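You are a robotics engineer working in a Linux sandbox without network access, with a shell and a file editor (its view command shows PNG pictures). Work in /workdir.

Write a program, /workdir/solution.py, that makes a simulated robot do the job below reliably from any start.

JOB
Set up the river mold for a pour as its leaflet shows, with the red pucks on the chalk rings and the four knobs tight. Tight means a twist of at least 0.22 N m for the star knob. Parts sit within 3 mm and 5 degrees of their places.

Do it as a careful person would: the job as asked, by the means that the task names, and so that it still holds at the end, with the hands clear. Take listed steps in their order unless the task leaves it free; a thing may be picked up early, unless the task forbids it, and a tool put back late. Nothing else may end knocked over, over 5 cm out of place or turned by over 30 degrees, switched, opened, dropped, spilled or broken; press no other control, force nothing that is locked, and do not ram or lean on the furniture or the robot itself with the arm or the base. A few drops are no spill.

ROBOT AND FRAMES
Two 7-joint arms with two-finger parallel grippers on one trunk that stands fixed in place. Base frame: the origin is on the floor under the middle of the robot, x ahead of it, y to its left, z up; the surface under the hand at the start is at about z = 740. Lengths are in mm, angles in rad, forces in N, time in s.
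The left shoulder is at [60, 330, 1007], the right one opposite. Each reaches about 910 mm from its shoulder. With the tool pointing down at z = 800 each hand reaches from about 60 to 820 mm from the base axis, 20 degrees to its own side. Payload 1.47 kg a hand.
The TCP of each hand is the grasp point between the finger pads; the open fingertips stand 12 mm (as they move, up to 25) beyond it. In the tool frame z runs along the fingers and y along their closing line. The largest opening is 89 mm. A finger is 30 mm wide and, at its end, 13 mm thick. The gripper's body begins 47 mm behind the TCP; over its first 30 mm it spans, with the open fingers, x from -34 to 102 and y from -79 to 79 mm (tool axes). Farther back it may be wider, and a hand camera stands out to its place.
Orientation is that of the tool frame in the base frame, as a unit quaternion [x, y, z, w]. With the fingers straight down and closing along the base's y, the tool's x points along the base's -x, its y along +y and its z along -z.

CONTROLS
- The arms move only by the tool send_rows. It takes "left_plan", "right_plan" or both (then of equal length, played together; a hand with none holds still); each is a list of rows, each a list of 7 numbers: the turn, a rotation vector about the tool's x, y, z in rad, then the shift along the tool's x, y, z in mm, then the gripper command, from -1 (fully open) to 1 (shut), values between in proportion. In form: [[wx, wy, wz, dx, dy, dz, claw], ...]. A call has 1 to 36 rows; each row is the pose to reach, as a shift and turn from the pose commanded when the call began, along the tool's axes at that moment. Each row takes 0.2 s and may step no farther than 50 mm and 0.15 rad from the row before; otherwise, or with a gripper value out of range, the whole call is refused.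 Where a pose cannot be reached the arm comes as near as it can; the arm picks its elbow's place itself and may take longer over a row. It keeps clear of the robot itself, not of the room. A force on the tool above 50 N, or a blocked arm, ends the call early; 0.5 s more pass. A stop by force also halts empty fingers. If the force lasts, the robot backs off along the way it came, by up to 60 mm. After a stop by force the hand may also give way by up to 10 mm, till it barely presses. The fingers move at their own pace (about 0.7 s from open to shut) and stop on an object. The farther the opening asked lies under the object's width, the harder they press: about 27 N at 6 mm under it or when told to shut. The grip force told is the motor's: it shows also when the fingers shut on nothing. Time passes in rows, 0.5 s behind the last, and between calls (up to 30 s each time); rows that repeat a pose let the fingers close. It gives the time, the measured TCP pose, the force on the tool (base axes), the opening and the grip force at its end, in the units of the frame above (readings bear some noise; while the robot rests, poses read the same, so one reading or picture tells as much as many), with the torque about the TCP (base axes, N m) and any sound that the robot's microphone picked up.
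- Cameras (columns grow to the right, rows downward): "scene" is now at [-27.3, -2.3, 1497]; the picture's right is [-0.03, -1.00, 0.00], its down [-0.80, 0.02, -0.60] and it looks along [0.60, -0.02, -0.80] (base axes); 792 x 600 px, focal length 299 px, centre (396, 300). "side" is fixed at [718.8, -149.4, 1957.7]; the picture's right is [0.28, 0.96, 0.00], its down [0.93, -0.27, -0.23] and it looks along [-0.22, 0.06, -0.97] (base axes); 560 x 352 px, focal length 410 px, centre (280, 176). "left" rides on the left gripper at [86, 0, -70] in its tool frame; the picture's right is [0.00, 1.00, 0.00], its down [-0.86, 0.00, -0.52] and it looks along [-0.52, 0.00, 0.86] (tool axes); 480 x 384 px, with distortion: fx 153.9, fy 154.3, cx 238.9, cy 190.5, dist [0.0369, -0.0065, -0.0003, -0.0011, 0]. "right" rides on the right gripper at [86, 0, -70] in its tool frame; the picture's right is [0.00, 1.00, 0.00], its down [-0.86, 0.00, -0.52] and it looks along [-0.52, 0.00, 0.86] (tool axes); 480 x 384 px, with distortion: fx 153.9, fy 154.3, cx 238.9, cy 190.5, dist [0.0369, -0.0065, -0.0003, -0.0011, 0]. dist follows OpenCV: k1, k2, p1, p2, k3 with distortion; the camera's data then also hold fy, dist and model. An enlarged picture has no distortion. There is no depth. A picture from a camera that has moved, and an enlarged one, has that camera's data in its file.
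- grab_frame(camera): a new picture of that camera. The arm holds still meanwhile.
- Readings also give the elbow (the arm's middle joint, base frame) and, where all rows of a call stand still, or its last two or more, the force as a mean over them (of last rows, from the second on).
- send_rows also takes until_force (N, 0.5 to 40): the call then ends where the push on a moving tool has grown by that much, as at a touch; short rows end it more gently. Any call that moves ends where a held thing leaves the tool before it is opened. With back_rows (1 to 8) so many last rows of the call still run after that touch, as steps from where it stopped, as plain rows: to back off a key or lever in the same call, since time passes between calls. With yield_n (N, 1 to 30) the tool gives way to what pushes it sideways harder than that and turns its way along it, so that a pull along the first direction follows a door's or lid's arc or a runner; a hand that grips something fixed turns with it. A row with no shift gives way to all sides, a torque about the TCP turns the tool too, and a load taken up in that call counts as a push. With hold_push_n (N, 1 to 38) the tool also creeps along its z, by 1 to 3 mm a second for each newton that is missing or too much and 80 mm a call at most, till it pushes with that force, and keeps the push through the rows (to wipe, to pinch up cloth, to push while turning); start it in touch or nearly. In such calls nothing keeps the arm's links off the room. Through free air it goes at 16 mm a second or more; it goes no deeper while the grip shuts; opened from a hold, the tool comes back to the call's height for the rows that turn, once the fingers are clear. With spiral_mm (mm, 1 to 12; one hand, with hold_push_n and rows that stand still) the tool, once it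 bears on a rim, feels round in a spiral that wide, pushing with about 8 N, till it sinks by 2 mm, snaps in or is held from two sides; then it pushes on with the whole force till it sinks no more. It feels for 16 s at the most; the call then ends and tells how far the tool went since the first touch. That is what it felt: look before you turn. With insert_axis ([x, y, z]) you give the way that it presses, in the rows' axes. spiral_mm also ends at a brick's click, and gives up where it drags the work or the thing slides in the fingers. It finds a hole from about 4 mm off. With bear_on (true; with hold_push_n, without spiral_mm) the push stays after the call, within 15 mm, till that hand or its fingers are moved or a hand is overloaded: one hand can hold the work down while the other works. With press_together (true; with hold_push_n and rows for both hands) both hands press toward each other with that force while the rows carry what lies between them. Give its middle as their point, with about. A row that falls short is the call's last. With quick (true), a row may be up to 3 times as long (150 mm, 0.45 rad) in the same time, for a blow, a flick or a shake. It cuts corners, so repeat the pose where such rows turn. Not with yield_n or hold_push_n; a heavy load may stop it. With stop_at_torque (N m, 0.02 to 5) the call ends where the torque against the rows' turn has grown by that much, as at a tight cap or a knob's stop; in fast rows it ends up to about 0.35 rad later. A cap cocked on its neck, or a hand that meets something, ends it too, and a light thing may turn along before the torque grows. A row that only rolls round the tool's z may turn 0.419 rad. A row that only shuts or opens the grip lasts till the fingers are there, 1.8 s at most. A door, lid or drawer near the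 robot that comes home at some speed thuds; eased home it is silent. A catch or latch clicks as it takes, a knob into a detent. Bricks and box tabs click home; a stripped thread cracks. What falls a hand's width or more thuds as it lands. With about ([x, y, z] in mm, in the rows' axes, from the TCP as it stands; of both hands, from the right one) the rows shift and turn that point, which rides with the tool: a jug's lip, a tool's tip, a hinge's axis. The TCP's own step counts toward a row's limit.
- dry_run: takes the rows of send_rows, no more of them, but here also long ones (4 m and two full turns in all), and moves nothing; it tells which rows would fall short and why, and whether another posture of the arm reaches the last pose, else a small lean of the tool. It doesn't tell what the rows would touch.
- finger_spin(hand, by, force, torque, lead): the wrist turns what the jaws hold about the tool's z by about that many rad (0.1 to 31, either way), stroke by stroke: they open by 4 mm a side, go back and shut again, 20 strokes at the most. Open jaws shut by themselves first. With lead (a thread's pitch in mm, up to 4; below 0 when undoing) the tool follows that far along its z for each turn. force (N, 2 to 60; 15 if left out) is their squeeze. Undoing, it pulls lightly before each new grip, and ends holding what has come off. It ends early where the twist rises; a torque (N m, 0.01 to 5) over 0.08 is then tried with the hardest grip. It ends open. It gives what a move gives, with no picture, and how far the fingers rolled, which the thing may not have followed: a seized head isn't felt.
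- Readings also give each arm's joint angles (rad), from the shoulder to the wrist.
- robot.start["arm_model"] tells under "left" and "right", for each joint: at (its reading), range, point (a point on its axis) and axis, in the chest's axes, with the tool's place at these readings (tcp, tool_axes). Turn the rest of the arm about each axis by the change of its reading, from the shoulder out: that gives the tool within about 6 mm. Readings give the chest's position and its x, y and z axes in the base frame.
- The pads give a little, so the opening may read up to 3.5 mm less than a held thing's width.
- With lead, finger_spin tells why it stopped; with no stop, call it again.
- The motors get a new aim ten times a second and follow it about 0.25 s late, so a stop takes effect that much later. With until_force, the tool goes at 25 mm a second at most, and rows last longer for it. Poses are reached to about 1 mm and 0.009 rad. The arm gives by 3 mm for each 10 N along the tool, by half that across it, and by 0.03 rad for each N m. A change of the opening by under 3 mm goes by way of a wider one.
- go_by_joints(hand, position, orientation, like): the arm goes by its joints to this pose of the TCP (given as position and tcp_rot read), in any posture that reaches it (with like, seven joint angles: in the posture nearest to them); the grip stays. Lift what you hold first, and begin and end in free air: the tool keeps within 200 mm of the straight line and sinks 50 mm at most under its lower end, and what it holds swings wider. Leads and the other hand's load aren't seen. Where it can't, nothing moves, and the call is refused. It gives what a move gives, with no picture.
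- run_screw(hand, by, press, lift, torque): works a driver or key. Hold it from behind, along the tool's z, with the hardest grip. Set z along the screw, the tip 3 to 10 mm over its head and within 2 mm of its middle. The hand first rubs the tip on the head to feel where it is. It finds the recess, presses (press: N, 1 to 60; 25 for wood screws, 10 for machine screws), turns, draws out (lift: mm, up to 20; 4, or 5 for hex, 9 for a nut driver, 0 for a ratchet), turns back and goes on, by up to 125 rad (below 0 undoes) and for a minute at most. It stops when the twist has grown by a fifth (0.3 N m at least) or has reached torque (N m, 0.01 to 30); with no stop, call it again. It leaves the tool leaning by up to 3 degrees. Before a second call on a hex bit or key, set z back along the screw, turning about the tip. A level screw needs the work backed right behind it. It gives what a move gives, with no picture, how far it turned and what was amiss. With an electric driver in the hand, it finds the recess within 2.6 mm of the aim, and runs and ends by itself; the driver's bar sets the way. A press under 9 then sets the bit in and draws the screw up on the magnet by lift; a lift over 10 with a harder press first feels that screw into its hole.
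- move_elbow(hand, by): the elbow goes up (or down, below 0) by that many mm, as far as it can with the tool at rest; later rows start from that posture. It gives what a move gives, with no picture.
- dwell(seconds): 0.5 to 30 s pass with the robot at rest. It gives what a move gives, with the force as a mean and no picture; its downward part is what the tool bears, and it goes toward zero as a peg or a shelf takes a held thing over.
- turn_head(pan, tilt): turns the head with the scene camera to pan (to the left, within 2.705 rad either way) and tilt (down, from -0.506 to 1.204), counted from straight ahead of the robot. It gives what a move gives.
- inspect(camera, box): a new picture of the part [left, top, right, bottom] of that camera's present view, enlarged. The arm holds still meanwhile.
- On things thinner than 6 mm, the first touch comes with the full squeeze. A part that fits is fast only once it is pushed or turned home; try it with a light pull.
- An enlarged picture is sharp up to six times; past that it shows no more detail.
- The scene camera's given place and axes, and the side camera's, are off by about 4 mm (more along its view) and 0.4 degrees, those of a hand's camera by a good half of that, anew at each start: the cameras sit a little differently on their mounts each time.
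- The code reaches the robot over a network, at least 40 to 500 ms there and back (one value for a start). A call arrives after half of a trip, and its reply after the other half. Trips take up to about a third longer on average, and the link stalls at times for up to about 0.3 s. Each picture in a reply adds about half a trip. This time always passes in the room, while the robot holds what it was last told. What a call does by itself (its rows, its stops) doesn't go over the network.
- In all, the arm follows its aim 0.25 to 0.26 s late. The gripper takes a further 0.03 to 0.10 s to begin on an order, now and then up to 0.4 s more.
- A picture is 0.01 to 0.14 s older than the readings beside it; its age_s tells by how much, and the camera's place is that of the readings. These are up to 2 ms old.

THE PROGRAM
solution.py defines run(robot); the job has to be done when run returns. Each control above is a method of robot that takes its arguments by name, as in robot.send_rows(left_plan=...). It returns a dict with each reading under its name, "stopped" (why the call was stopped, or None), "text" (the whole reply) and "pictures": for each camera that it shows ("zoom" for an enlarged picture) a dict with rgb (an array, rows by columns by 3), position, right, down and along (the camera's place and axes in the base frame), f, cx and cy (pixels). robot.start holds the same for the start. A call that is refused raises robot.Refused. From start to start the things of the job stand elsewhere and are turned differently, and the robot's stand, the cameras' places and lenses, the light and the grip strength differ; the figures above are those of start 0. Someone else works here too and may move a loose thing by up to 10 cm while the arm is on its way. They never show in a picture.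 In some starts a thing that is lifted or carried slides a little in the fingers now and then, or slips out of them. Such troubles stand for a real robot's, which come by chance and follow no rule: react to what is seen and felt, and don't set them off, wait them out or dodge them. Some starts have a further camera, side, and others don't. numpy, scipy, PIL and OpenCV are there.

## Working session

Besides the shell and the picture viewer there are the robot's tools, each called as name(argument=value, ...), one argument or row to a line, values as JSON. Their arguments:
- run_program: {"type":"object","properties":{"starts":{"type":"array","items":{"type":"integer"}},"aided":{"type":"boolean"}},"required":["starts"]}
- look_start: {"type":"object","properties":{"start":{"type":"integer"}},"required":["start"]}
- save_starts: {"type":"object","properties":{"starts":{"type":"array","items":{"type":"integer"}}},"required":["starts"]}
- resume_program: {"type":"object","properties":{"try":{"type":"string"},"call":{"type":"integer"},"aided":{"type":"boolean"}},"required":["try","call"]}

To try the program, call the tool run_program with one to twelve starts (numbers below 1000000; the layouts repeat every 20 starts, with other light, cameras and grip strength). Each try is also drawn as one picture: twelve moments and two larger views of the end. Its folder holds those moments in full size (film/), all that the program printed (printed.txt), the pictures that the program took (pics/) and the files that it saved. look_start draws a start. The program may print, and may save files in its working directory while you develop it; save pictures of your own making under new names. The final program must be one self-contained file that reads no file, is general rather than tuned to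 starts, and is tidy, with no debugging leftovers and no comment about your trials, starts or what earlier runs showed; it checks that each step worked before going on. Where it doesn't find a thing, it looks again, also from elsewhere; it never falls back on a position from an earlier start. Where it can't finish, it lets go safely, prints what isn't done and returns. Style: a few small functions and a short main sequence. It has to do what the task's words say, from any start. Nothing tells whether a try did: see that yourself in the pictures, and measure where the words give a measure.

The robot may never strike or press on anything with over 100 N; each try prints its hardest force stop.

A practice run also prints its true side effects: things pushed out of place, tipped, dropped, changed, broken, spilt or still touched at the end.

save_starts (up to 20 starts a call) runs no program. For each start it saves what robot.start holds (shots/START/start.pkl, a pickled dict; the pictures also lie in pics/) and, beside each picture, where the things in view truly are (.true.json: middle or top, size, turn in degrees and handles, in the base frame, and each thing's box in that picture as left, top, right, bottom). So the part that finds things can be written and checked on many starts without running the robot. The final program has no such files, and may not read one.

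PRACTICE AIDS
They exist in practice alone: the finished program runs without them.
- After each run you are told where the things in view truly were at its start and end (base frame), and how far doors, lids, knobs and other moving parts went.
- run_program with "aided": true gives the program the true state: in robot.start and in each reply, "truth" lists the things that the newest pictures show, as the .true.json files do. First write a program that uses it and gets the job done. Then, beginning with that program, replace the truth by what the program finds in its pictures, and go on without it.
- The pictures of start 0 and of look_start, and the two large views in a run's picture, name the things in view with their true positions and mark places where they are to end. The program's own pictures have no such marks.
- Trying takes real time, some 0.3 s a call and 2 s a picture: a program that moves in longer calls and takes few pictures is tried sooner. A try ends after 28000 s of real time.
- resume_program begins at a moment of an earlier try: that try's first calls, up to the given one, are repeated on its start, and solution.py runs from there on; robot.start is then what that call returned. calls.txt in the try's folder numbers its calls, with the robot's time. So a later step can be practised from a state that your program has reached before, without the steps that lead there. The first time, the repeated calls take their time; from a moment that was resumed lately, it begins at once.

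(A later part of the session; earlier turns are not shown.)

run_program(
  starts=[80,81,82,83,84,85,86,87,88,89,90,91],
)

```text
start 80: the program ran to its end; ended at 2065 s after 923 calls; force stops 0; side effects: none; picture: runs/031_start80/film.png
truly, at the start (base frame, mm): long mold wall middle [552.0, 167.0, 762.0], turned 8.0 degrees; short mold wall middle [526.0, 296.0, 762.0], turned -90.0 degrees; walnut slab middle [499.0, -283.0, 751.0], turned -3.0 degrees; clamp bar middle [550.0, -477.0, 748.0], turned 95.0 degrees; long mold wall middle [621.0, 241.0, 762.0], turned 0.0 degrees; short mold wall middle [473.0, 448.0, 762.0], turned -171.0 degrees; walnut slab middle [579.0, -381.0, 751.0], turned 177.0 degrees; clamp bar middle [522.0, -568.0, 748.0], turned 89.0 degrees; hold-down puck middle [394.0, 268.0, 751.0], turned -28.0 degrees; hold-down puck middle [592.0, 349.0, 751.0], turned 151.0 degrees; hold-down puck middle [722.0, 369.0, 751.0], turned -177.0 degrees; hold-down puck middle [368.0, 171.0, 751.0], turned -3.0 degrees; bubble level middle [522.0, 363.0, 747.0], turned -8.0 degrees; star knob middle [695.0, -13.0, 750.0], turned 96.0 degrees; star knob middle [738.0, 75.0, 750.0], turned -113.0 degrees; star knob middle [756.0, -224.0, 750.0], turned -169.0 degrees
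truly, at the end (base frame, mm): long mold wall middle [581.0, -80.0, 775.0], turned 90.0 degrees; short mold wall middle [515.0, 56.0, 775.0], turned -90.0 degrees; walnut slab middle [552.0, -79.0, 770.0], turned 90.0 degrees; clamp bar middle [515.0, -155.0, 811.0], turned 90.0 degrees; long mold wall middle [449.0, -80.0, 775.0], turned -90.0 degrees; short mold wall middle [515.0, -216.0, 775.0], turned 90.0 degrees; walnut slab middle [479.0, -79.0, 770.0], turned -90.0 degrees; clamp bar middle [515.0, -5.0, 811.0], turned 90.0 degrees; hold-down puck middle [470.0, -155.0, 792.0], turned -67.0 degrees; hold-down puck middle [560.0, -5.0, 792.0], turned 132.0 degrees; hold-down puck middle [561.0, -155.0, 792.0], turned 81.0 degrees; hold-down puck middle [471.0, -5.0, 792.0], turned -23.0 degrees; bubble level middle [422.0, -80.0, 761.0], turned -60.0 degrees; star knob middle [605.0, -155.0, 829.0], turned 62.0 degrees; star knob middle [425.0, -155.0, 829.0], turned -80.0 degrees; star knob middle [425.0, -5.0, 829.0], turned -149.0 degrees
Trying again with a puck: a puck is not where it was.
Trying again with a puck: a puck does not stand upright where it was let go.

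start 81: the program ran to its end; ended at 2337 s after 1151 calls; force stops 0; side effects: none; picture: runs/031_start81/film.png
truly, at the start (base frame, mm): long mold wall middle [540.0, 229.0, 762.0], turned 7.0 degrees; short mold wall middle [483.0, 425.0, 762.0], turned -3.0 degrees; walnut slab middle [524.0, -208.0, 751.0], turned -2.0 degrees; clamp bar middle [494.0, -381.0, 748.0], turned 85.0 degrees; long mold wall middle [561.0, 314.0, 762.0], turned 10.0 degrees; short mold wall middle [736.0, 442.0, 762.0], turned -156.0 degrees; walnut slab middle [539.0, -292.0, 751.0], turned -180.0 degrees; clamp bar middle [622.0, -506.0, 748.0], turned -48.0 degrees; hold-down puck middle [396.0, 450.0, 751.0], turned -164.0 degrees; hold-down puck middle [555.0, 506.0, 751.0], turned 45.0 degrees; hold-down puck middle [604.0, 400.0, 751.0], turned 73.0 degrees; hold-down puck middle [410.0, 519.0, 751.0], turned 51.0 degrees; bubble level middle [592.0, 452.0, 747.0], turned -160.0 degrees; star knob middle [706.0, 169.0, 750.0], turned 2.0 degrees; star knob middle [702.0, 82.0, 750.0], turned 45.0 degrees; star knob middle [699.0, -91.0, 750.0], turned -153.0 degrees
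truly, at the end (base frame, mm): long mold wall middle [581.0, 21.0, 775.0], turned 90.0 degrees; short mold wall middle [516.0, -116.0, 775.0], turned -90.0 degrees; walnut slab middle [551.0, 21.0, 770.0], turned 90.0 degrees; clamp bar middle [516.0, -54.0, 811.0], turned 90.0 degrees; long mold wall middle [449.0, 21.0, 775.0], turned -90.0 degrees; short mold wall middle [515.0, 157.0, 775.0], turned -90.0 degrees; walnut slab middle [479.0, 19.0, 770.0], turned -90.0 degrees; clamp bar middle [515.0, 95.0, 811.0], turned 90.0 degrees; hold-down puck middle [469.0, 94.0, 792.0], turned 147.0 degrees; hold-down puck middle [471.0, -55.0, 792.0], turned -7.0 degrees; hold-down puck middle [560.0, -55.0, 792.0], turned -57.0 degrees; hold-down puck middle [558.0, 96.0, 792.0], turned -39.0 degrees; bubble level middle [421.0, 20.0, 761.0], turned 138.0 degrees; star knob middle [425.0, -55.0, 829.0], turned -77.0 degrees; star knob middle [605.0, -55.0, 829.0], turned -6.0 degrees; star knob middle [425.0, 95.0, 829.0], turned -152.0 degrees
Trying again with a long wall: stopped in row 2 (left hand): the held thing left the tool; the commanded pose is now the measured one.
Trying again with a short wall: a short wall does not go into its place.
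Trying again with a knob: stopped in row 3 (left hand): the held thing left the tool; the commanded pose is now the measured one.
Trying again with a knob: stopped in row 5 (right hand): the held thing left the tool; the commanded pose is now the measured one.
Trying again with a knob: a knob does not stand upright where it was let go.

start 82: the program ran to its end; ended at 1734 s after 796 calls; force stops 0; side effects: none; picture: runs/031_start82/film.png
truly, at the start (base frame, mm): long mold wall middle [714.0, 167.0, 762.0], turned 87.0 degrees; short mold wall middle [623.0, 471.0, 762.0], turned -149.0 degrees; walnut slab middle [490.0, -233.0, 751.0], turned -173.0 degrees; clamp bar middle [424.0, -422.0, 748.0], turned -82.0 degrees; long mold wall middle [517.0, 230.0, 762.0], turned 0.0 degrees; short mold wall middle [530.0, 383.0, 762.0], turned -94.0 degrees; walnut slab middle [598.0, -326.0, 751.0], turned 0.0 degrees; clamp bar middle [424.0, -553.0, 748.0], turned 72.0 degrees; hold-down puck middle [489.0, 152.0, 751.0], turned 147.0 degrees; hold-down puck middle [515.0, 466.0, 751.0], turned 20.0 degrees; hold-down puck middle [378.0, 427.0, 751.0], turned -87.0 degrees; hold-down puck middle [459.0, 427.0, 751.0], turned 102.0 degrees; bubble level middle [586.0, 178.0, 747.0], turned -95.0 degrees; star knob middle [636.0, 91.0, 750.0], turned -14.0 degrees; star knob middle [332.0, -10.0, 750.0], turned 173.0 degrees; star knob middle [639.0, -133.0, 750.0], turned 103.0 degrees
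truly, at the end (base frame, mm): long mold wall middle [531.0, -30.0, 775.0], turned 90.0 degrees; short mold wall middle [465.0, -166.0, 775.0], turned 90.0 degrees; walnut slab middle [429.0, -29.0, 770.0], turned -90.0 degrees; clamp bar middle [466.0, 44.0, 811.0], turned -90.0 degrees; long mold wall middle [399.0, -30.0, 775.0], turned -90.0 degrees; short mold wall middle [465.0, 106.0, 775.0], turned -90.0 degrees; walnut slab middle [501.0, -31.0, 770.0], turned 90.0 degrees; clamp bar middle [466.0, -105.0, 811.0], turned 90.0 degrees; hold-down puck middle [509.0, -105.0, 792.0], turned -123.0 degrees; hold-down puck middle [511.0, 44.0, 792.0], turned -29.0 degrees; hold-down puck middle [420.0, -105.0, 792.0], turned -156.0 degrees; hold-down puck middle [420.0, 45.0, 792.0], turned 52.0 degrees; bubble level middle [371.0, -30.0, 761.0], turned -116.0 degrees; star knob middle [375.0, -105.0, 829.0], turned -84.0 degrees; star knob middle [555.0, 45.0, 829.0], turned -148.0 degrees; star knob middle [555.0, -105.0, 829.0], turned 63.0 degrees
Trying again with a long wall: stopped (left hand): the held thing left the tool; the commanded pose is now the measured one.
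Trying again with a clamp bar: stopped in row 1 (right hand): the held thing left the tool; the commanded pose is now the measured one.

start 83: the program ran to its end; ended at 2197 s after 928 calls; force stops 0; side effects: none; picture: runs/031_start83/film.png
truly, at the start (base frame, mm): long mold wall middle [505.0, 135.0, 762.0], turned 0.0 degrees; short mold wall middle [498.0, 401.0, 762.0], turned 10.0 degrees; walnut slab middle [709.0, -336.0, 751.0], turned 2.0 degrees; clamp bar middle [512.0, -489.0, 748.0], turned -97.0 degrees; long mold wall middle [592.0, 206.0, 762.0], turned 2.0 degrees; short mold wall middle [670.0, 331.0, 762.0], turned -131.0 degrees; walnut slab middle [502.0, -418.0, 751.0], turned 179.0 degrees; clamp bar middle [476.0, -581.0, 748.0], turned -75.0 degrees; hold-down puck middle [440.0, 304.0, 751.0], turned -106.0 degrees; hold-down puck middle [375.0, 398.0, 751.0], turned 81.0 degrees; hold-down puck middle [594.0, 92.0, 751.0], turned -91.0 degrees; hold-down puck middle [401.0, 173.0, 751.0], turned -170.0 degrees; bubble level middle [567.0, 271.0, 747.0], turned -170.0 degrees; star knob middle [642.0, 37.0, 750.0], turned -88.0 degrees; star knob middle [685.0, -27.0, 750.0], turned 85.0 degrees; star knob middle [610.0, -168.0, 750.0], turned -5.0 degrees
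truly, at the end (base frame, mm): long mold wall middle [531.0, -80.0, 775.0], turned 90.0 degrees; short mold wall middle [465.0, -216.0, 775.0], turned -90.0 degrees; walnut slab middle [502.0, -81.0, 770.0], turned 90.0 degrees; clamp bar middle [466.0, -5.0, 811.0], turned -90.0 degrees; long mold wall middle [399.0, -80.0, 775.0], turned -90.0 degrees; short mold wall middle [464.0, 56.0, 775.0], turned -90.0 degrees; walnut slab middle [428.0, -80.0, 770.0], turned -90.0 degrees; clamp bar middle [465.0, -155.0, 811.0], turned -90.0 degrees; hold-down puck middle [421.0, -155.0, 792.0], turned -156.0 degrees; hold-down puck middle [509.0, -156.0, 792.0], turned 12.0 degrees; hold-down puck middle [420.0, -5.0, 792.0], turned -100.0 degrees; hold-down puck middle [509.0, -5.0, 792.0], turned 170.0 degrees; bubble level middle [371.0, -80.0, 761.0], turned 136.0 degrees; star knob middle [555.0, -5.0, 829.0], turned -147.0 degrees; star knob middle [555.0, -155.0, 829.0], turned 60.0 degrees; star knob middle [375.0, -155.0, 829.0], turned -9.0 degrees
Trying again with a long wall: a long wall does not go into its place.
Trying again with a clamp bar: stopped (right hand): the held thing left the tool; the commanded pose is now the measured one.
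Trying again with a knob: stopped in row 4 (right hand): the held thing left the tool; the commanded pose is now the measured one.

start 84: the program ran to its end; ended at 1953 s after 751 calls; force stops 0; side effects: none; picture: runs/031_start84/film.png
truly, at the start (base frame, mm): long mold wall middle [559.0, 182.0, 762.0], turned -2.0 degrees; short mold wall middle [552.0, 320.0, 762.0], turned -96.0 degrees; walnut slab middle [512.0, -240.0, 751.0], turned -11.0 degrees; clamp bar middle [497.0, -411.0, 748.0], turned 87.0 degrees; long mold wall middle [564.0, 222.0, 762.0], turned 0.0 degrees; short mold wall middle [680.0, 350.0, 762.0], turned -26.0 degrees; walnut slab middle [540.0, -334.0, 751.0], turned 179.0 degrees; clamp bar middle [678.0, -507.0, 748.0], turned -119.0 degrees; hold-down puck middle [514.0, 400.0, 751.0], turned 161.0 degrees; hold-down puck middle [566.0, 368.0, 751.0], turned -43.0 degrees; hold-down puck middle [389.0, 337.0, 751.0], turned 169.0 degrees; hold-down puck middle [371.0, 163.0, 751.0], turned -23.0 degrees; bubble level middle [425.0, 412.0, 747.0], turned -114.0 degrees; star knob middle [721.0, 80.0, 750.0], turned 5.0 degrees; star knob middle [684.0, -21.0, 750.0], turned -71.0 degrees; star knob middle [687.0, -149.0, 750.0], turned -57.0 degrees
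truly, at the end (base frame, mm): long mold wall middle [581.0, -30.0, 775.0], turned 90.0 degrees; short mold wall middle [515.0, 106.0, 775.0], turned -90.0 degrees; walnut slab middle [551.0, -31.0, 770.0], turned 90.0 degrees; clamp bar middle [515.0, -104.0, 811.0], turned 90.0 degrees; long mold wall middle [449.0, -30.0, 775.0], turned -90.0 degrees; short mold wall middle [515.0, -166.0, 775.0], turned -90.0 degrees; walnut slab middle [478.0, -29.0, 770.0], turned -90.0 degrees; clamp bar middle [515.0, 45.0, 811.0], turned -90.0 degrees; hold-down puck middle [558.0, -105.0, 792.0], turned 112.0 degrees; hold-down puck middle [471.0, -106.0, 792.0], turned -92.0 degrees; hold-down puck middle [559.0, 44.0, 792.0], turned 139.0 degrees; hold-down puck middle [471.0, 46.0, 792.0], turned -13.0 degrees; bubble level middle [422.0, -30.0, 761.0], turned -164.0 degrees; star knob middle [425.0, -105.0, 829.0], turned -79.0 degrees; star knob middle [605.0, 45.0, 829.0], turned -86.0 degrees; star knob middle [605.0, -105.0, 829.0], turned -76.0 degrees
Trying again with a short wall: a short wall is not where it was.
Trying again with a clamp bar: a clamp bar is not where it was.

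start 85: the program ran to its end; ended at 1819 s after 708 calls; force stops 0; side effects: none; picture: runs/031_start85/film.png
truly, at the start (base frame, mm): long mold wall middle [507.0, 114.0, 762.0], turned 0.0 degrees; short mold wall middle [475.0, 213.0, 762.0], turned -83.0 degrees; walnut slab middle [456.0, -285.0, 751.0], turned -6.0 degrees; clamp bar middle [449.0, -456.0, 748.0], turned -95.0 degrees; long mold wall middle [472.0, 157.0, 762.0], turned 2.0 degrees; short mold wall middle [680.0, 365.0, 762.0], turned -53.0 degrees; walnut slab middle [517.0, -380.0, 751.0], turned 175.0 degrees; clamp bar middle [545.0, -584.0, 748.0], turned -140.0 degrees; hold-down puck middle [425.0, 371.0, 751.0], turned 167.0 degrees; hold-down puck middle [380.0, 291.0, 751.0], turned 121.0 degrees; hold-down puck middle [592.0, 232.0, 751.0], turned -37.0 degrees; hold-down puck middle [356.0, 352.0, 751.0], turned -168.0 degrees; bubble level middle [575.0, 381.0, 747.0], turned -54.0 degrees; star knob middle [642.0, -300.0, 750.0], turned 1.0 degrees; star knob middle [627.0, -96.0, 750.0], turned 160.0 degrees; star knob middle [610.0, -21.0, 750.0], turned -115.0 degrees
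truly, at the end (base frame, mm): long mold wall middle [531.0, -79.0, 775.0], turned 90.0 degrees; short mold wall middle [465.0, -216.0, 775.0], turned -90.0 degrees; walnut slab middle [500.0, -79.0, 770.0], turned 90.0 degrees; clamp bar middle [465.0, -5.0, 811.0], turned -90.0 degrees; long mold wall middle [399.0, -80.0, 775.0], turned -90.0 degrees; short mold wall middle [465.0, 57.0, 775.0], turned -90.0 degrees; walnut slab middle [429.0, -80.0, 770.0], turned -90.0 degrees; clamp bar middle [466.0, -154.0, 811.0], turned -90.0 degrees; hold-down puck middle [420.0, -155.0, 792.0], turned 107.0 degrees; hold-down puck middle [508.0, -155.0, 792.0], turned 81.0 degrees; hold-down puck middle [508.0, -4.0, 792.0], turned -57.0 degrees; hold-down puck middle [420.0, -5.0, 792.0], turned 138.0 degrees; bubble level middle [371.0, -80.0, 761.0], turned -115.0 degrees; star knob middle [555.0, -155.0, 829.0], turned -7.0 degrees; star knob middle [375.0, -155.0, 829.0], turned 135.0 degrees; star knob middle [375.0, -5.0, 829.0], turned -152.0 degrees

start 86: the program ran to its end; ended at 1670 s after 794 calls; force stops 0; side effects: none; picture: runs/031_start86/film.png
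truly, at the start (base frame, mm): long mold wall middle [584.0, 48.0, 762.0], turned 1.0 degrees; short mold wall middle [422.0, 344.0, 762.0], turned 57.0 degrees; walnut slab middle [595.0, -390.0, 751.0], turned -10.0 degrees; clamp bar middle [499.0, -568.0, 748.0], turned -88.0 degrees; long mold wall middle [546.0, 93.0, 762.0], turned -4.0 degrees; short mold wall middle [721.0, 222.0, 762.0], turned -131.0 degrees; walnut slab middle [576.0, -496.0, 751.0], turned -176.0 degrees; clamp bar middle [508.0, -655.0, 748.0], turned 108.0 degrees; hold-down puck middle [618.0, 199.0, 751.0], turned 124.0 degrees; hold-down puck middle [401.0, 214.0, 751.0], turned 113.0 degrees; hold-down puck middle [489.0, 3.0, 751.0], turned -166.0 degrees; hold-down puck middle [548.0, 148.0, 751.0], turned 101.0 degrees; bubble level middle [585.0, 274.0, 747.0], turned -89.0 degrees; star knob middle [815.0, 79.0, 750.0], turned 60.0 degrees; star knob middle [687.0, -24.0, 750.0], turned 154.0 degrees; star knob middle [705.0, -89.0, 750.0], turned -121.0 degrees
truly, at the end (base frame, mm): long mold wall middle [581.0, -180.0, 775.0], turned 90.0 degrees; short mold wall middle [515.0, -316.0, 775.0], turned 90.0 degrees; walnut slab middle [552.0, -181.0, 770.0], turned 90.0 degrees; clamp bar middle [515.0, -254.0, 811.0], turned -90.0 degrees; long mold wall middle [449.0, -180.0, 775.0], turned -90.0 degrees; short mold wall middle [515.0, -43.0, 775.0], turned -90.0 degrees; walnut slab middle [479.0, -180.0, 770.0], turned -90.0 degrees; clamp bar middle [515.0, -105.0, 811.0], turned 90.0 degrees; hold-down puck middle [560.0, -255.0, 792.0], turned 84.0 degrees; hold-down puck middle [470.0, -105.0, 792.0], turned 82.0 degrees; hold-down puck middle [470.0,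 -254.0, 792.0], turned 103.0 degrees; hold-down puck middle [560.0, -106.0, 792.0], turned 81.0 degrees; bubble level middle [422.0, -180.0, 761.0], turned -139.0 degrees; star knob middle [605.0, -255.0, 829.0], turned 70.0 degrees; star knob middle [425.0, -105.0, 829.0], turned 141.0 degrees; star knob middle [605.0, -105.0, 829.0], turned -154.0 degrees

start 87: the program ran to its end; ended at 2612 s after 1155 calls; force stops 0; side effects: none; picture: runs/031_start87/film.png
truly, at the start (base frame, mm): long mold wall middle [598.0, 88.0, 762.0], turned -6.0 degrees; short mold wall middle [787.0, 238.0, 762.0], turned 69.0 degrees; walnut slab middle [555.0, -326.0, 751.0], turned 1.0 degrees; clamp bar middle [570.0, -498.0, 748.0], turned -105.0 degrees; long mold wall middle [605.0, 137.0, 762.0], turned 0.0 degrees; short mold wall middle [670.0, 378.0, 762.0], turned 57.0 degrees; walnut slab middle [568.0, -405.0, 751.0], turned -175.0 degrees; clamp bar middle [637.0, -587.0, 748.0], turned -94.0 degrees; hold-down puck middle [489.0, 214.0, 751.0], turned 32.0 degrees; hold-down puck middle [435.0, 180.0, 751.0], turned -169.0 degrees; hold-down puck middle [449.0, 273.0, 751.0], turned 154.0 degrees; hold-down puck middle [629.0, 283.0, 751.0], turned 80.0 degrees; bubble level middle [672.0, 195.0, 747.0], turned -113.0 degrees; star knob middle [711.0, -229.0, 750.0], turned 72.0 degrees; star knob middle [707.0, -3.0, 750.0], turned -95.0 degrees; star knob middle [750.0, -133.0, 750.0], turned -102.0 degrees
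truly, at the end (base frame, mm): long mold wall middle [499.0, -130.0, 775.0], turned -90.0 degrees; short mold wall middle [565.0, -266.0, 775.0], turned 90.0 degrees; walnut slab middle [602.0, -129.0, 770.0], turned 90.0 degrees; clamp bar middle [565.0, -204.0, 811.0], turned -90.0 degrees; long mold wall middle [631.0, -130.0, 775.0], turned 90.0 degrees; short mold wall middle [565.0, 7.0, 775.0], turned 90.0 degrees; walnut slab middle [528.0, -129.0, 770.0], turned -90.0 degrees; clamp bar middle [565.0, -55.0, 811.0], turned -90.0 degrees; hold-down puck middle [609.0, -204.0, 792.0], turned -8.0 degrees; hold-down puck middle [520.0, -54.0, 792.0], turned 171.0 degrees; hold-down puck middle [519.0, -205.0, 792.0], turned 115.0 degrees; hold-down puck middle [610.0, -55.0, 792.0], turned 49.0 degrees; bubble level middle [472.0, -130.0, 761.0], turned 127.0 degrees; star knob middle [655.0, -55.0, 829.0], turned 60.0 degrees; star knob middle [475.0, -205.0, 829.0], turned -84.0 degrees; star knob middle [475.0, -55.0, 829.0], turned -82.0 degrees
Trying again with a long wall: a long wall does not go into its place.
Trying again with a short wall: a short wall does not go into its place.
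Trying again with a level: stopped (left hand): the held thing left the tool; the commanded pose is now the measured one.
Trying again with a level: a level does not stand upright where it was let go.

start 88: the program ran to its end; ended at 1668 s after 781 calls; force stops 0; side effects: none; picture: runs/031_start88/film.png
truly, at the start (base frame, mm): long mold wall middle [501.0, 161.0, 762.0], turned 0.0 degrees; short mold wall middle [299.0, 398.0, 762.0], turned 161.0 degrees; walnut slab middle [396.0, -230.0, 751.0], turned 3.0 degrees; clamp bar middle [460.0, -433.0, 748.0], turned -82.0 degrees; long mold wall middle [455.0, 237.0, 762.0], turned 0.0 degrees; short mold wall middle [656.0, 330.0, 762.0], turned -38.0 degrees; walnut slab middle [476.0, -354.0, 751.0], turned 177.0 degrees; clamp bar middle [409.0, -558.0, 748.0], turned -112.0 degrees; hold-down puck middle [290.0, 156.0, 751.0], turned 38.0 degrees; hold-down puck middle [363.0, 279.0, 751.0], turned -42.0 degrees; hold-down puck middle [533.0, 380.0, 751.0], turned -162.0 degrees; hold-down puck middle [383.0, 338.0, 751.0], turned -112.0 degrees; bubble level middle [515.0, 321.0, 747.0], turned -150.0 degrees; star knob middle [672.0, 217.0, 750.0], turned 48.0 degrees; star knob middle [622.0, -47.0, 750.0], turned -38.0 degrees; star knob middle [609.0, 71.0, 750.0], turned -68.0 degrees
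truly, at the end (base frame, mm): long mold wall middle [481.0, -30.0, 775.0], turned 90.0 degrees; short mold wall middle [415.0, 106.0, 775.0], turned 90.0 degrees; walnut slab middle [451.0, -29.0, 770.0], turned 90.0 degrees; clamp bar middle [415.0, 44.0, 811.0], turned -90.0 degrees; long mold wall middle [349.0, -30.0, 775.0], turned -90.0 degrees; short mold wall middle [415.0, -166.0, 775.0], turned -90.0 degrees; walnut slab middle [379.0, -29.0, 770.0], turned -90.0 degrees; clamp bar middle [416.0, -105.0, 811.0], turned -90.0 degrees; hold-down puck middle [460.0, -104.0, 792.0], turned 59.0 degrees; hold-down puck middle [459.0, 46.0, 792.0], turned -61.0 degrees; hold-down puck middle [370.0, 46.0, 792.0], turned 148.0 degrees; hold-down puck middle [369.0, -105.0, 792.0], turned -170.0 degrees; bubble level middle [322.0, -30.0, 761.0], turned 160.0 degrees; star knob middle [505.0, -105.0, 829.0], turned -8.0 degrees; star knob middle [325.0, 45.0, 829.0], turned -83.0 degrees; star knob middle [325.0, -105.0, 829.0], turned -77.0 degrees

start 89: the program ran to its end; ended at 1879 s after 875 calls; force stops 0; side effects: none; picture: runs/031_start89/film.png
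truly, at the start (base frame, mm): long mold wall middle [429.0, 113.0, 762.0], turned -91.0 degrees; short mold wall middle [528.0, 60.0, 762.0], turned -81.0 degrees; walnut slab middle [610.0, -350.0, 751.0], turned -7.0 degrees; clamp bar middle [626.0, -523.0, 748.0], turned -94.0 degrees; long mold wall middle [606.0, 134.0, 762.0], turned -2.0 degrees; short mold wall middle [667.0, 232.0, 762.0], turned 143.0 degrees; walnut slab middle [616.0, -452.0, 751.0], turned 179.0 degrees; clamp bar middle [692.0, -589.0, 748.0], turned -85.0 degrees; hold-down puck middle [654.0, 80.0, 751.0], turned -161.0 degrees; hold-down puck middle [491.0, 261.0, 751.0], turned -59.0 degrees; hold-down puck middle [620.0, 327.0, 751.0], turned -65.0 degrees; hold-down puck middle [486.0, 333.0, 751.0], turned 68.0 degrees; bubble level middle [796.0, 134.0, 747.0], turned 165.0 degrees; star knob middle [551.0, 243.0, 750.0], turned -107.0 degrees; star knob middle [778.0, -143.0, 750.0], turned -105.0 degrees; star knob middle [716.0, -136.0, 750.0], turned 112.0 degrees
truly, at the end (base frame, mm): long mold wall middle [631.0, -130.0, 775.0], turned 90.0 degrees; short mold wall middle [565.0, -266.0, 775.0], turned -90.0 degrees; walnut slab middle [602.0, -130.0, 770.0], turned 90.0 degrees; clamp bar middle [564.0, -205.0, 811.0], turned -90.0 degrees; long mold wall middle [499.0, -130.0, 775.0], turned -90.0 degrees; short mold wall middle [565.0, 6.0, 775.0], turned 90.0 degrees; walnut slab middle [528.0, -131.0, 770.0], turned -90.0 degrees; clamp bar middle [566.0, -55.0, 811.0], turned -90.0 degrees; hold-down puck middle [519.0, -206.0, 792.0], turned 169.0 degrees; hold-down puck middle [610.0, -55.0, 792.0], turned -89.0 degrees; hold-down puck middle [521.0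, -56.0, 792.0], turned -105.0 degrees; hold-down puck middle [610.0, -204.0, 792.0], turned -3.0 degrees; bubble level middle [472.0, -130.0, 761.0], turned 145.0 degrees; star knob middle [475.0, -55.0, 829.0], turned -155.0 degrees; star knob middle [475.0, -205.0, 829.0], turned -85.0 degrees; star knob middle [655.0, -205.0, 829.0], turned 62.0 degrees
Trying again with a short wall: a short wall does not go into its place.
Trying again with a puck: a puck is not where it was.

start 90: the program ran to its end; ended at 1741 s after 790 calls; force stops 0; side effects: none; picture: runs/031_start90/film.png
truly, at the start (base frame, mm): long mold wall middle [664.0, 175.0, 762.0], turned -8.0 degrees; short mold wall middle [497.0, 337.0, 762.0], turned 171.0 degrees; walnut slab middle [489.0, -256.0, 751.0], turned 178.0 degrees; clamp bar middle [576.0, -398.0, 748.0], turned -93.0 degrees; long mold wall middle [586.0, 246.0, 762.0], turned 2.0 degrees; short mold wall middle [698.0, 356.0, 762.0], turned -154.0 degrees; walnut slab middle [511.0, -330.0, 751.0], turned -1.0 degrees; clamp bar middle [667.0, -477.0, 748.0], turned 74.0 degrees; hold-down puck middle [429.0, 396.0, 751.0], turned -37.0 degrees; hold-down puck middle [555.0, 405.0, 751.0], turned -36.0 degrees; hold-down puck middle [462.0, 464.0, 751.0], turned 116.0 degrees; hold-down puck middle [713.0, 482.0, 751.0], turned -87.0 degrees; bubble level middle [551.0, 299.0, 747.0], turned 103.0 degrees; star knob middle [618.0, 328.0, 750.0], turned -116.0 degrees; star knob middle [685.0, -141.0, 750.0], turned 106.0 degrees; star knob middle [678.0, -217.0, 750.0], turned -5.0 degrees
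truly, at the end (base frame, mm): long mold wall middle [581.0, -30.0, 775.0], turned 90.0 degrees; short mold wall middle [515.0, -166.0, 775.0], turned 90.0 degrees; walnut slab middle [479.0, -31.0, 770.0], turned -90.0 degrees; clamp bar middle [516.0, 45.0, 811.0], turned -90.0 degrees; long mold wall middle [449.0, -30.0, 775.0], turned -90.0 degrees; short mold wall middle [516.0, 106.0, 775.0], turned 90.0 degrees; walnut slab middle [552.0, -29.0, 770.0], turned 90.0 degrees; clamp bar middle [515.0, -105.0, 811.0], turned 90.0 degrees; hold-down puck middle [561.0, 46.0, 792.0], turned -78.0 degrees; hold-down puck middle [559.0, -105.0, 792.0], turned -86.0 degrees; hold-down puck middle [471.0, 44.0, 792.0], turned 66.0 degrees; hold-down puck middle [471.0, -106.0, 792.0], turned -151.0 degrees; bubble level middle [421.0, -30.0, 761.0], turned 63.0 degrees; star knob middle [425.0, 45.0, 829.0], turned 134.0 degrees; star knob middle [605.0, -105.0, 829.0], turned 64.0 degrees; star knob middle [425.0, -105.0, 829.0], turned -8.0 degrees
Trying again with a long wall: stopped in row 2 (left hand): the held thing left the tool; the commanded pose is now the measured one.
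Trying again with a long wall: a long wall is not where it was.
Trying again with a long wall: stopped (left hand): the held thing left the tool; the commanded pose is now the measured one.
Trying again with a slab: stopped in row 4 (right hand): the held thing left the tool; the commanded pose is now the measured one.
Trying again with a knob: stopped in row 4 (left hand): the held thing left the tool; the commanded pose is now the measured one.

start 91: the program ran to its end; ended at 2207 s after 893 calls; force stops 0; side effects: none; picture: runs/031_start91/film.png
truly, at the start (base frame, mm): long mold wall middle [518.0, 251.0, 762.0], turned -3.0 degrees; short mold wall middle [394.0, 385.0, 762.0], turned -81.0 degrees; walnut slab middle [452.0, -222.0, 751.0], turned 0.0 degrees; clamp bar middle [531.0, -504.0, 748.0], turned 70.0 degrees; long mold wall middle [515.0, 310.0, 762.0], turned 0.0 degrees; short mold wall middle [450.0, 544.0, 762.0], turned -103.0 degrees; walnut slab middle [484.0, -315.0, 751.0], turned 175.0 degrees; clamp bar middle [450.0, -394.0, 748.0], turned 82.0 degrees; hold-down puck middle [613.0, 440.0, 751.0], turned -159.0 degrees; hold-down puck middle [454.0, 455.0, 751.0], turned -133.0 degrees; hold-down puck middle [332.0, 165.0, 751.0], turned 42.0 degrees; hold-down puck middle [350.0, 516.0, 751.0], turned 53.0 degrees; bubble level middle [396.0, 440.0, 747.0], turned -136.0 degrees; star knob middle [513.0, 401.0, 750.0], turned 134.0 degrees; star knob middle [732.0, -208.0, 750.0], turned -72.0 degrees; star knob middle [624.0, -139.0, 750.0], turned 120.0 degrees
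truly, at the end (base frame, mm): long mold wall middle [531.0, 20.0, 775.0], turned 90.0 degrees; short mold wall middle [465.0, 157.0, 775.0], turned -90.0 degrees; walnut slab middle [500.0, 21.0, 770.0], turned 91.0 degrees; clamp bar middle [465.0, -54.0, 811.0], turned 90.0 degrees; long mold wall middle [399.0, 20.0, 775.0], turned -90.0 degrees; short mold wall middle [465.0, -116.0, 775.0], turned -90.0 degrees; walnut slab middle [428.0, 19.0, 770.0], turned -90.0 degrees; clamp bar middle [464.0, 94.0, 811.0], turned 90.0 degrees; hold-down puck middle [420.0, -56.0, 792.0], turned 139.0 degrees; hold-down puck middle [419.0, 94.0, 792.0], turned 97.0 degrees; hold-down puck middle [510.0, -54.0, 792.0], turned 42.0 degrees; hold-down puck middle [509.0, 95.0, 792.0], turned -7.0 degrees; bubble level middle [372.0, 21.0, 761.0], turned 161.0 degrees; star knob middle [375.0, 95.0, 829.0], turned 66.0 degrees; star knob middle [555.0, -55.0, 829.0], turned -83.0 degrees; star knob middle [555.0, 95.0, 829.0], turned 134.0 degrees
Trying again with a level: a level does not go into its place.
```

```bash
cd /workdir; ls runs/031_start80 runs/031_start80/film; cat dev/sum.sh; head -c 1500 runs/031_start80/printed.txt; tail -5 runs/031_start80/calls.txt | cut -c1-300
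```

```text
runs/031_start80:
calls.txt
film
film.png
pics
printed.txt
solution.py

runs/031_start80/film:
00_0s.png
01_64s.png
02_138s.png
03_197s.png
04_277s.png
05_390s.png
06_634s.png
07_903s.png
08_1193s.png
09_1496s.png
10_1801s.png
11_2065s.png
#!/bin/bash
for d in /workdir/runs/$1*; do echo "== $(basename $d)"; grep -E "DROP|TROUBLE|hunted|GIVE|TRUTH|REFUSED|MOVE.*\] (0\.[1-9]|[1-9])[0-9.]* ->" $d/log.txt | grep -v "on purpose" | sed 's/  */ /g; s/^\[[0-9]*s //' | cut -c1-150; done
Trying again with a puck: a puck is not where it was.
Trying again with a puck: a puck does not stand upright where it was let go.
919 2063.5 s go_by_joints
920 2063.6 s inspect
921 2063.9 s inspect
922 2064.1 s inspect
923 2064.4 s inspect
```

View /workdir/runs/031_start80/film.png

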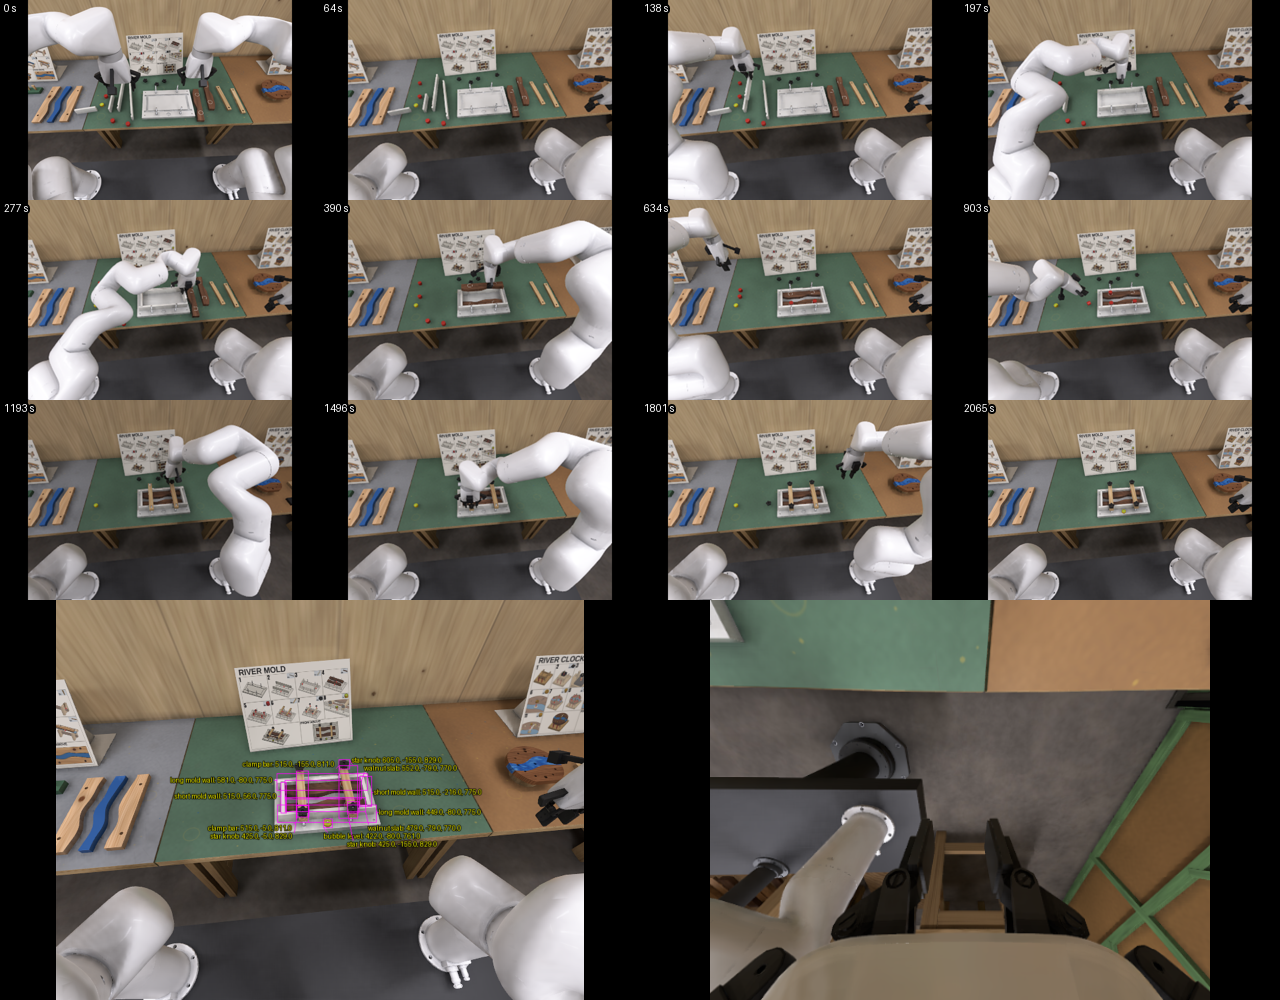

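```bash
cd /workdir; ls runs/031_start80/pics | tail -14; cat dev/p.py; ls runs/031_start80/pics | wc -l
```

```text
964_zoom.json
964_zoom.png
971_zoom.json
971_zoom.png
973_zoom.json
973_zoom.png
976_zoom.json
976_zoom.png
977_zoom.json
977_zoom.png
978_zoom.json
978_zoom.png
979_zoom.json
979_zoom.png
"""p.py run first_call last_call | run c1,c2,...: montage of the zoom pictures of these calls"""
import sys,glob,cv2,numpy as np
d=glob.glob(f'/workdir/runs/{sys.argv[1]}*')[0]
calls=[l.split() for l in open(d+'/calls.txt')]
insp=[int(c[0]) for c in calls if c[3]=='inspect']
ps=sorted(glob.glob(d+'/pics/*zoom.png'), key=lambda p:int(p.split('/')[-1].split('_')[0]))
off=len(insp)-len(ps); print(len(insp),len(ps))
want=[int(a) for a in sys.argv[2].split(',')] if len(sys.argv)==3 else range(int(sys.argv[2]),int(sys.argv[3])+1)
ims=[]
for c,p in zip(insp[off:],ps):
    if c in want:
        i=cv2.imread(p); i=cv2.resize(i,(i.shape[1]*320//i.shape[0],320),interpolation=cv2.INTER_AREA); cv2.putText(i,f'{c} {p.split("/")[-1][:-9]}',(4,16),0,.55,(0,255,255),2); ims.append(i)
rows=[[]];W=2000
for i in ims:
    if sum(x.shape[1] for x in rows[-1])+i.shape[1]>W and rows[-1]: rows.append([])
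    rows[-1].append(i)
rows=[np.hstack(r) for r in rows]; W=max(r.shape[1] for r in rows)
cv2.imwrite('/workdir/dev/a.png',np.vstack([np.pad(r,((0,0),(0,W-r.shape[1]),(0,0))) for r in rows]))
890
```

```bash
cd /workdir; cat > dev/ends.py <<'E'
"""ends.py prefix: a close crop of the mold in the last hand-camera picture of each try"""
import sys,glob,cv2,json,numpy as np
ims=[]
for d in sorted(glob.glob(f'/workdir/runs/{sys.argv[1]}*')):
    ps=sorted(glob.glob(d+'/pics/*zoom.png'), key=lambda p:int(p.split('/')[-1].split('_')[0]))
    i=cv2.imread(ps[-4]); h,w=i.shape[:2]
    i=cv2.resize(i,(w*400//h,400),interpolation=cv2.INTER_AREA); i=cv2.resize(i,(500,400))
    cv2.putText(i,d.split('_')[-1],(4,18),0,.6,(0,255,255),2); ims.append(i)
while len(ims)%4: ims.append(ims[0]*0)
cv2.imwrite('/workdir/dev/a.png',np.vstack([np.hstack(ims[k:k+4]) for k in range(0,len(ims),4)]))
E
python3 dev/ends.py 031
```

```text
(no output)
```

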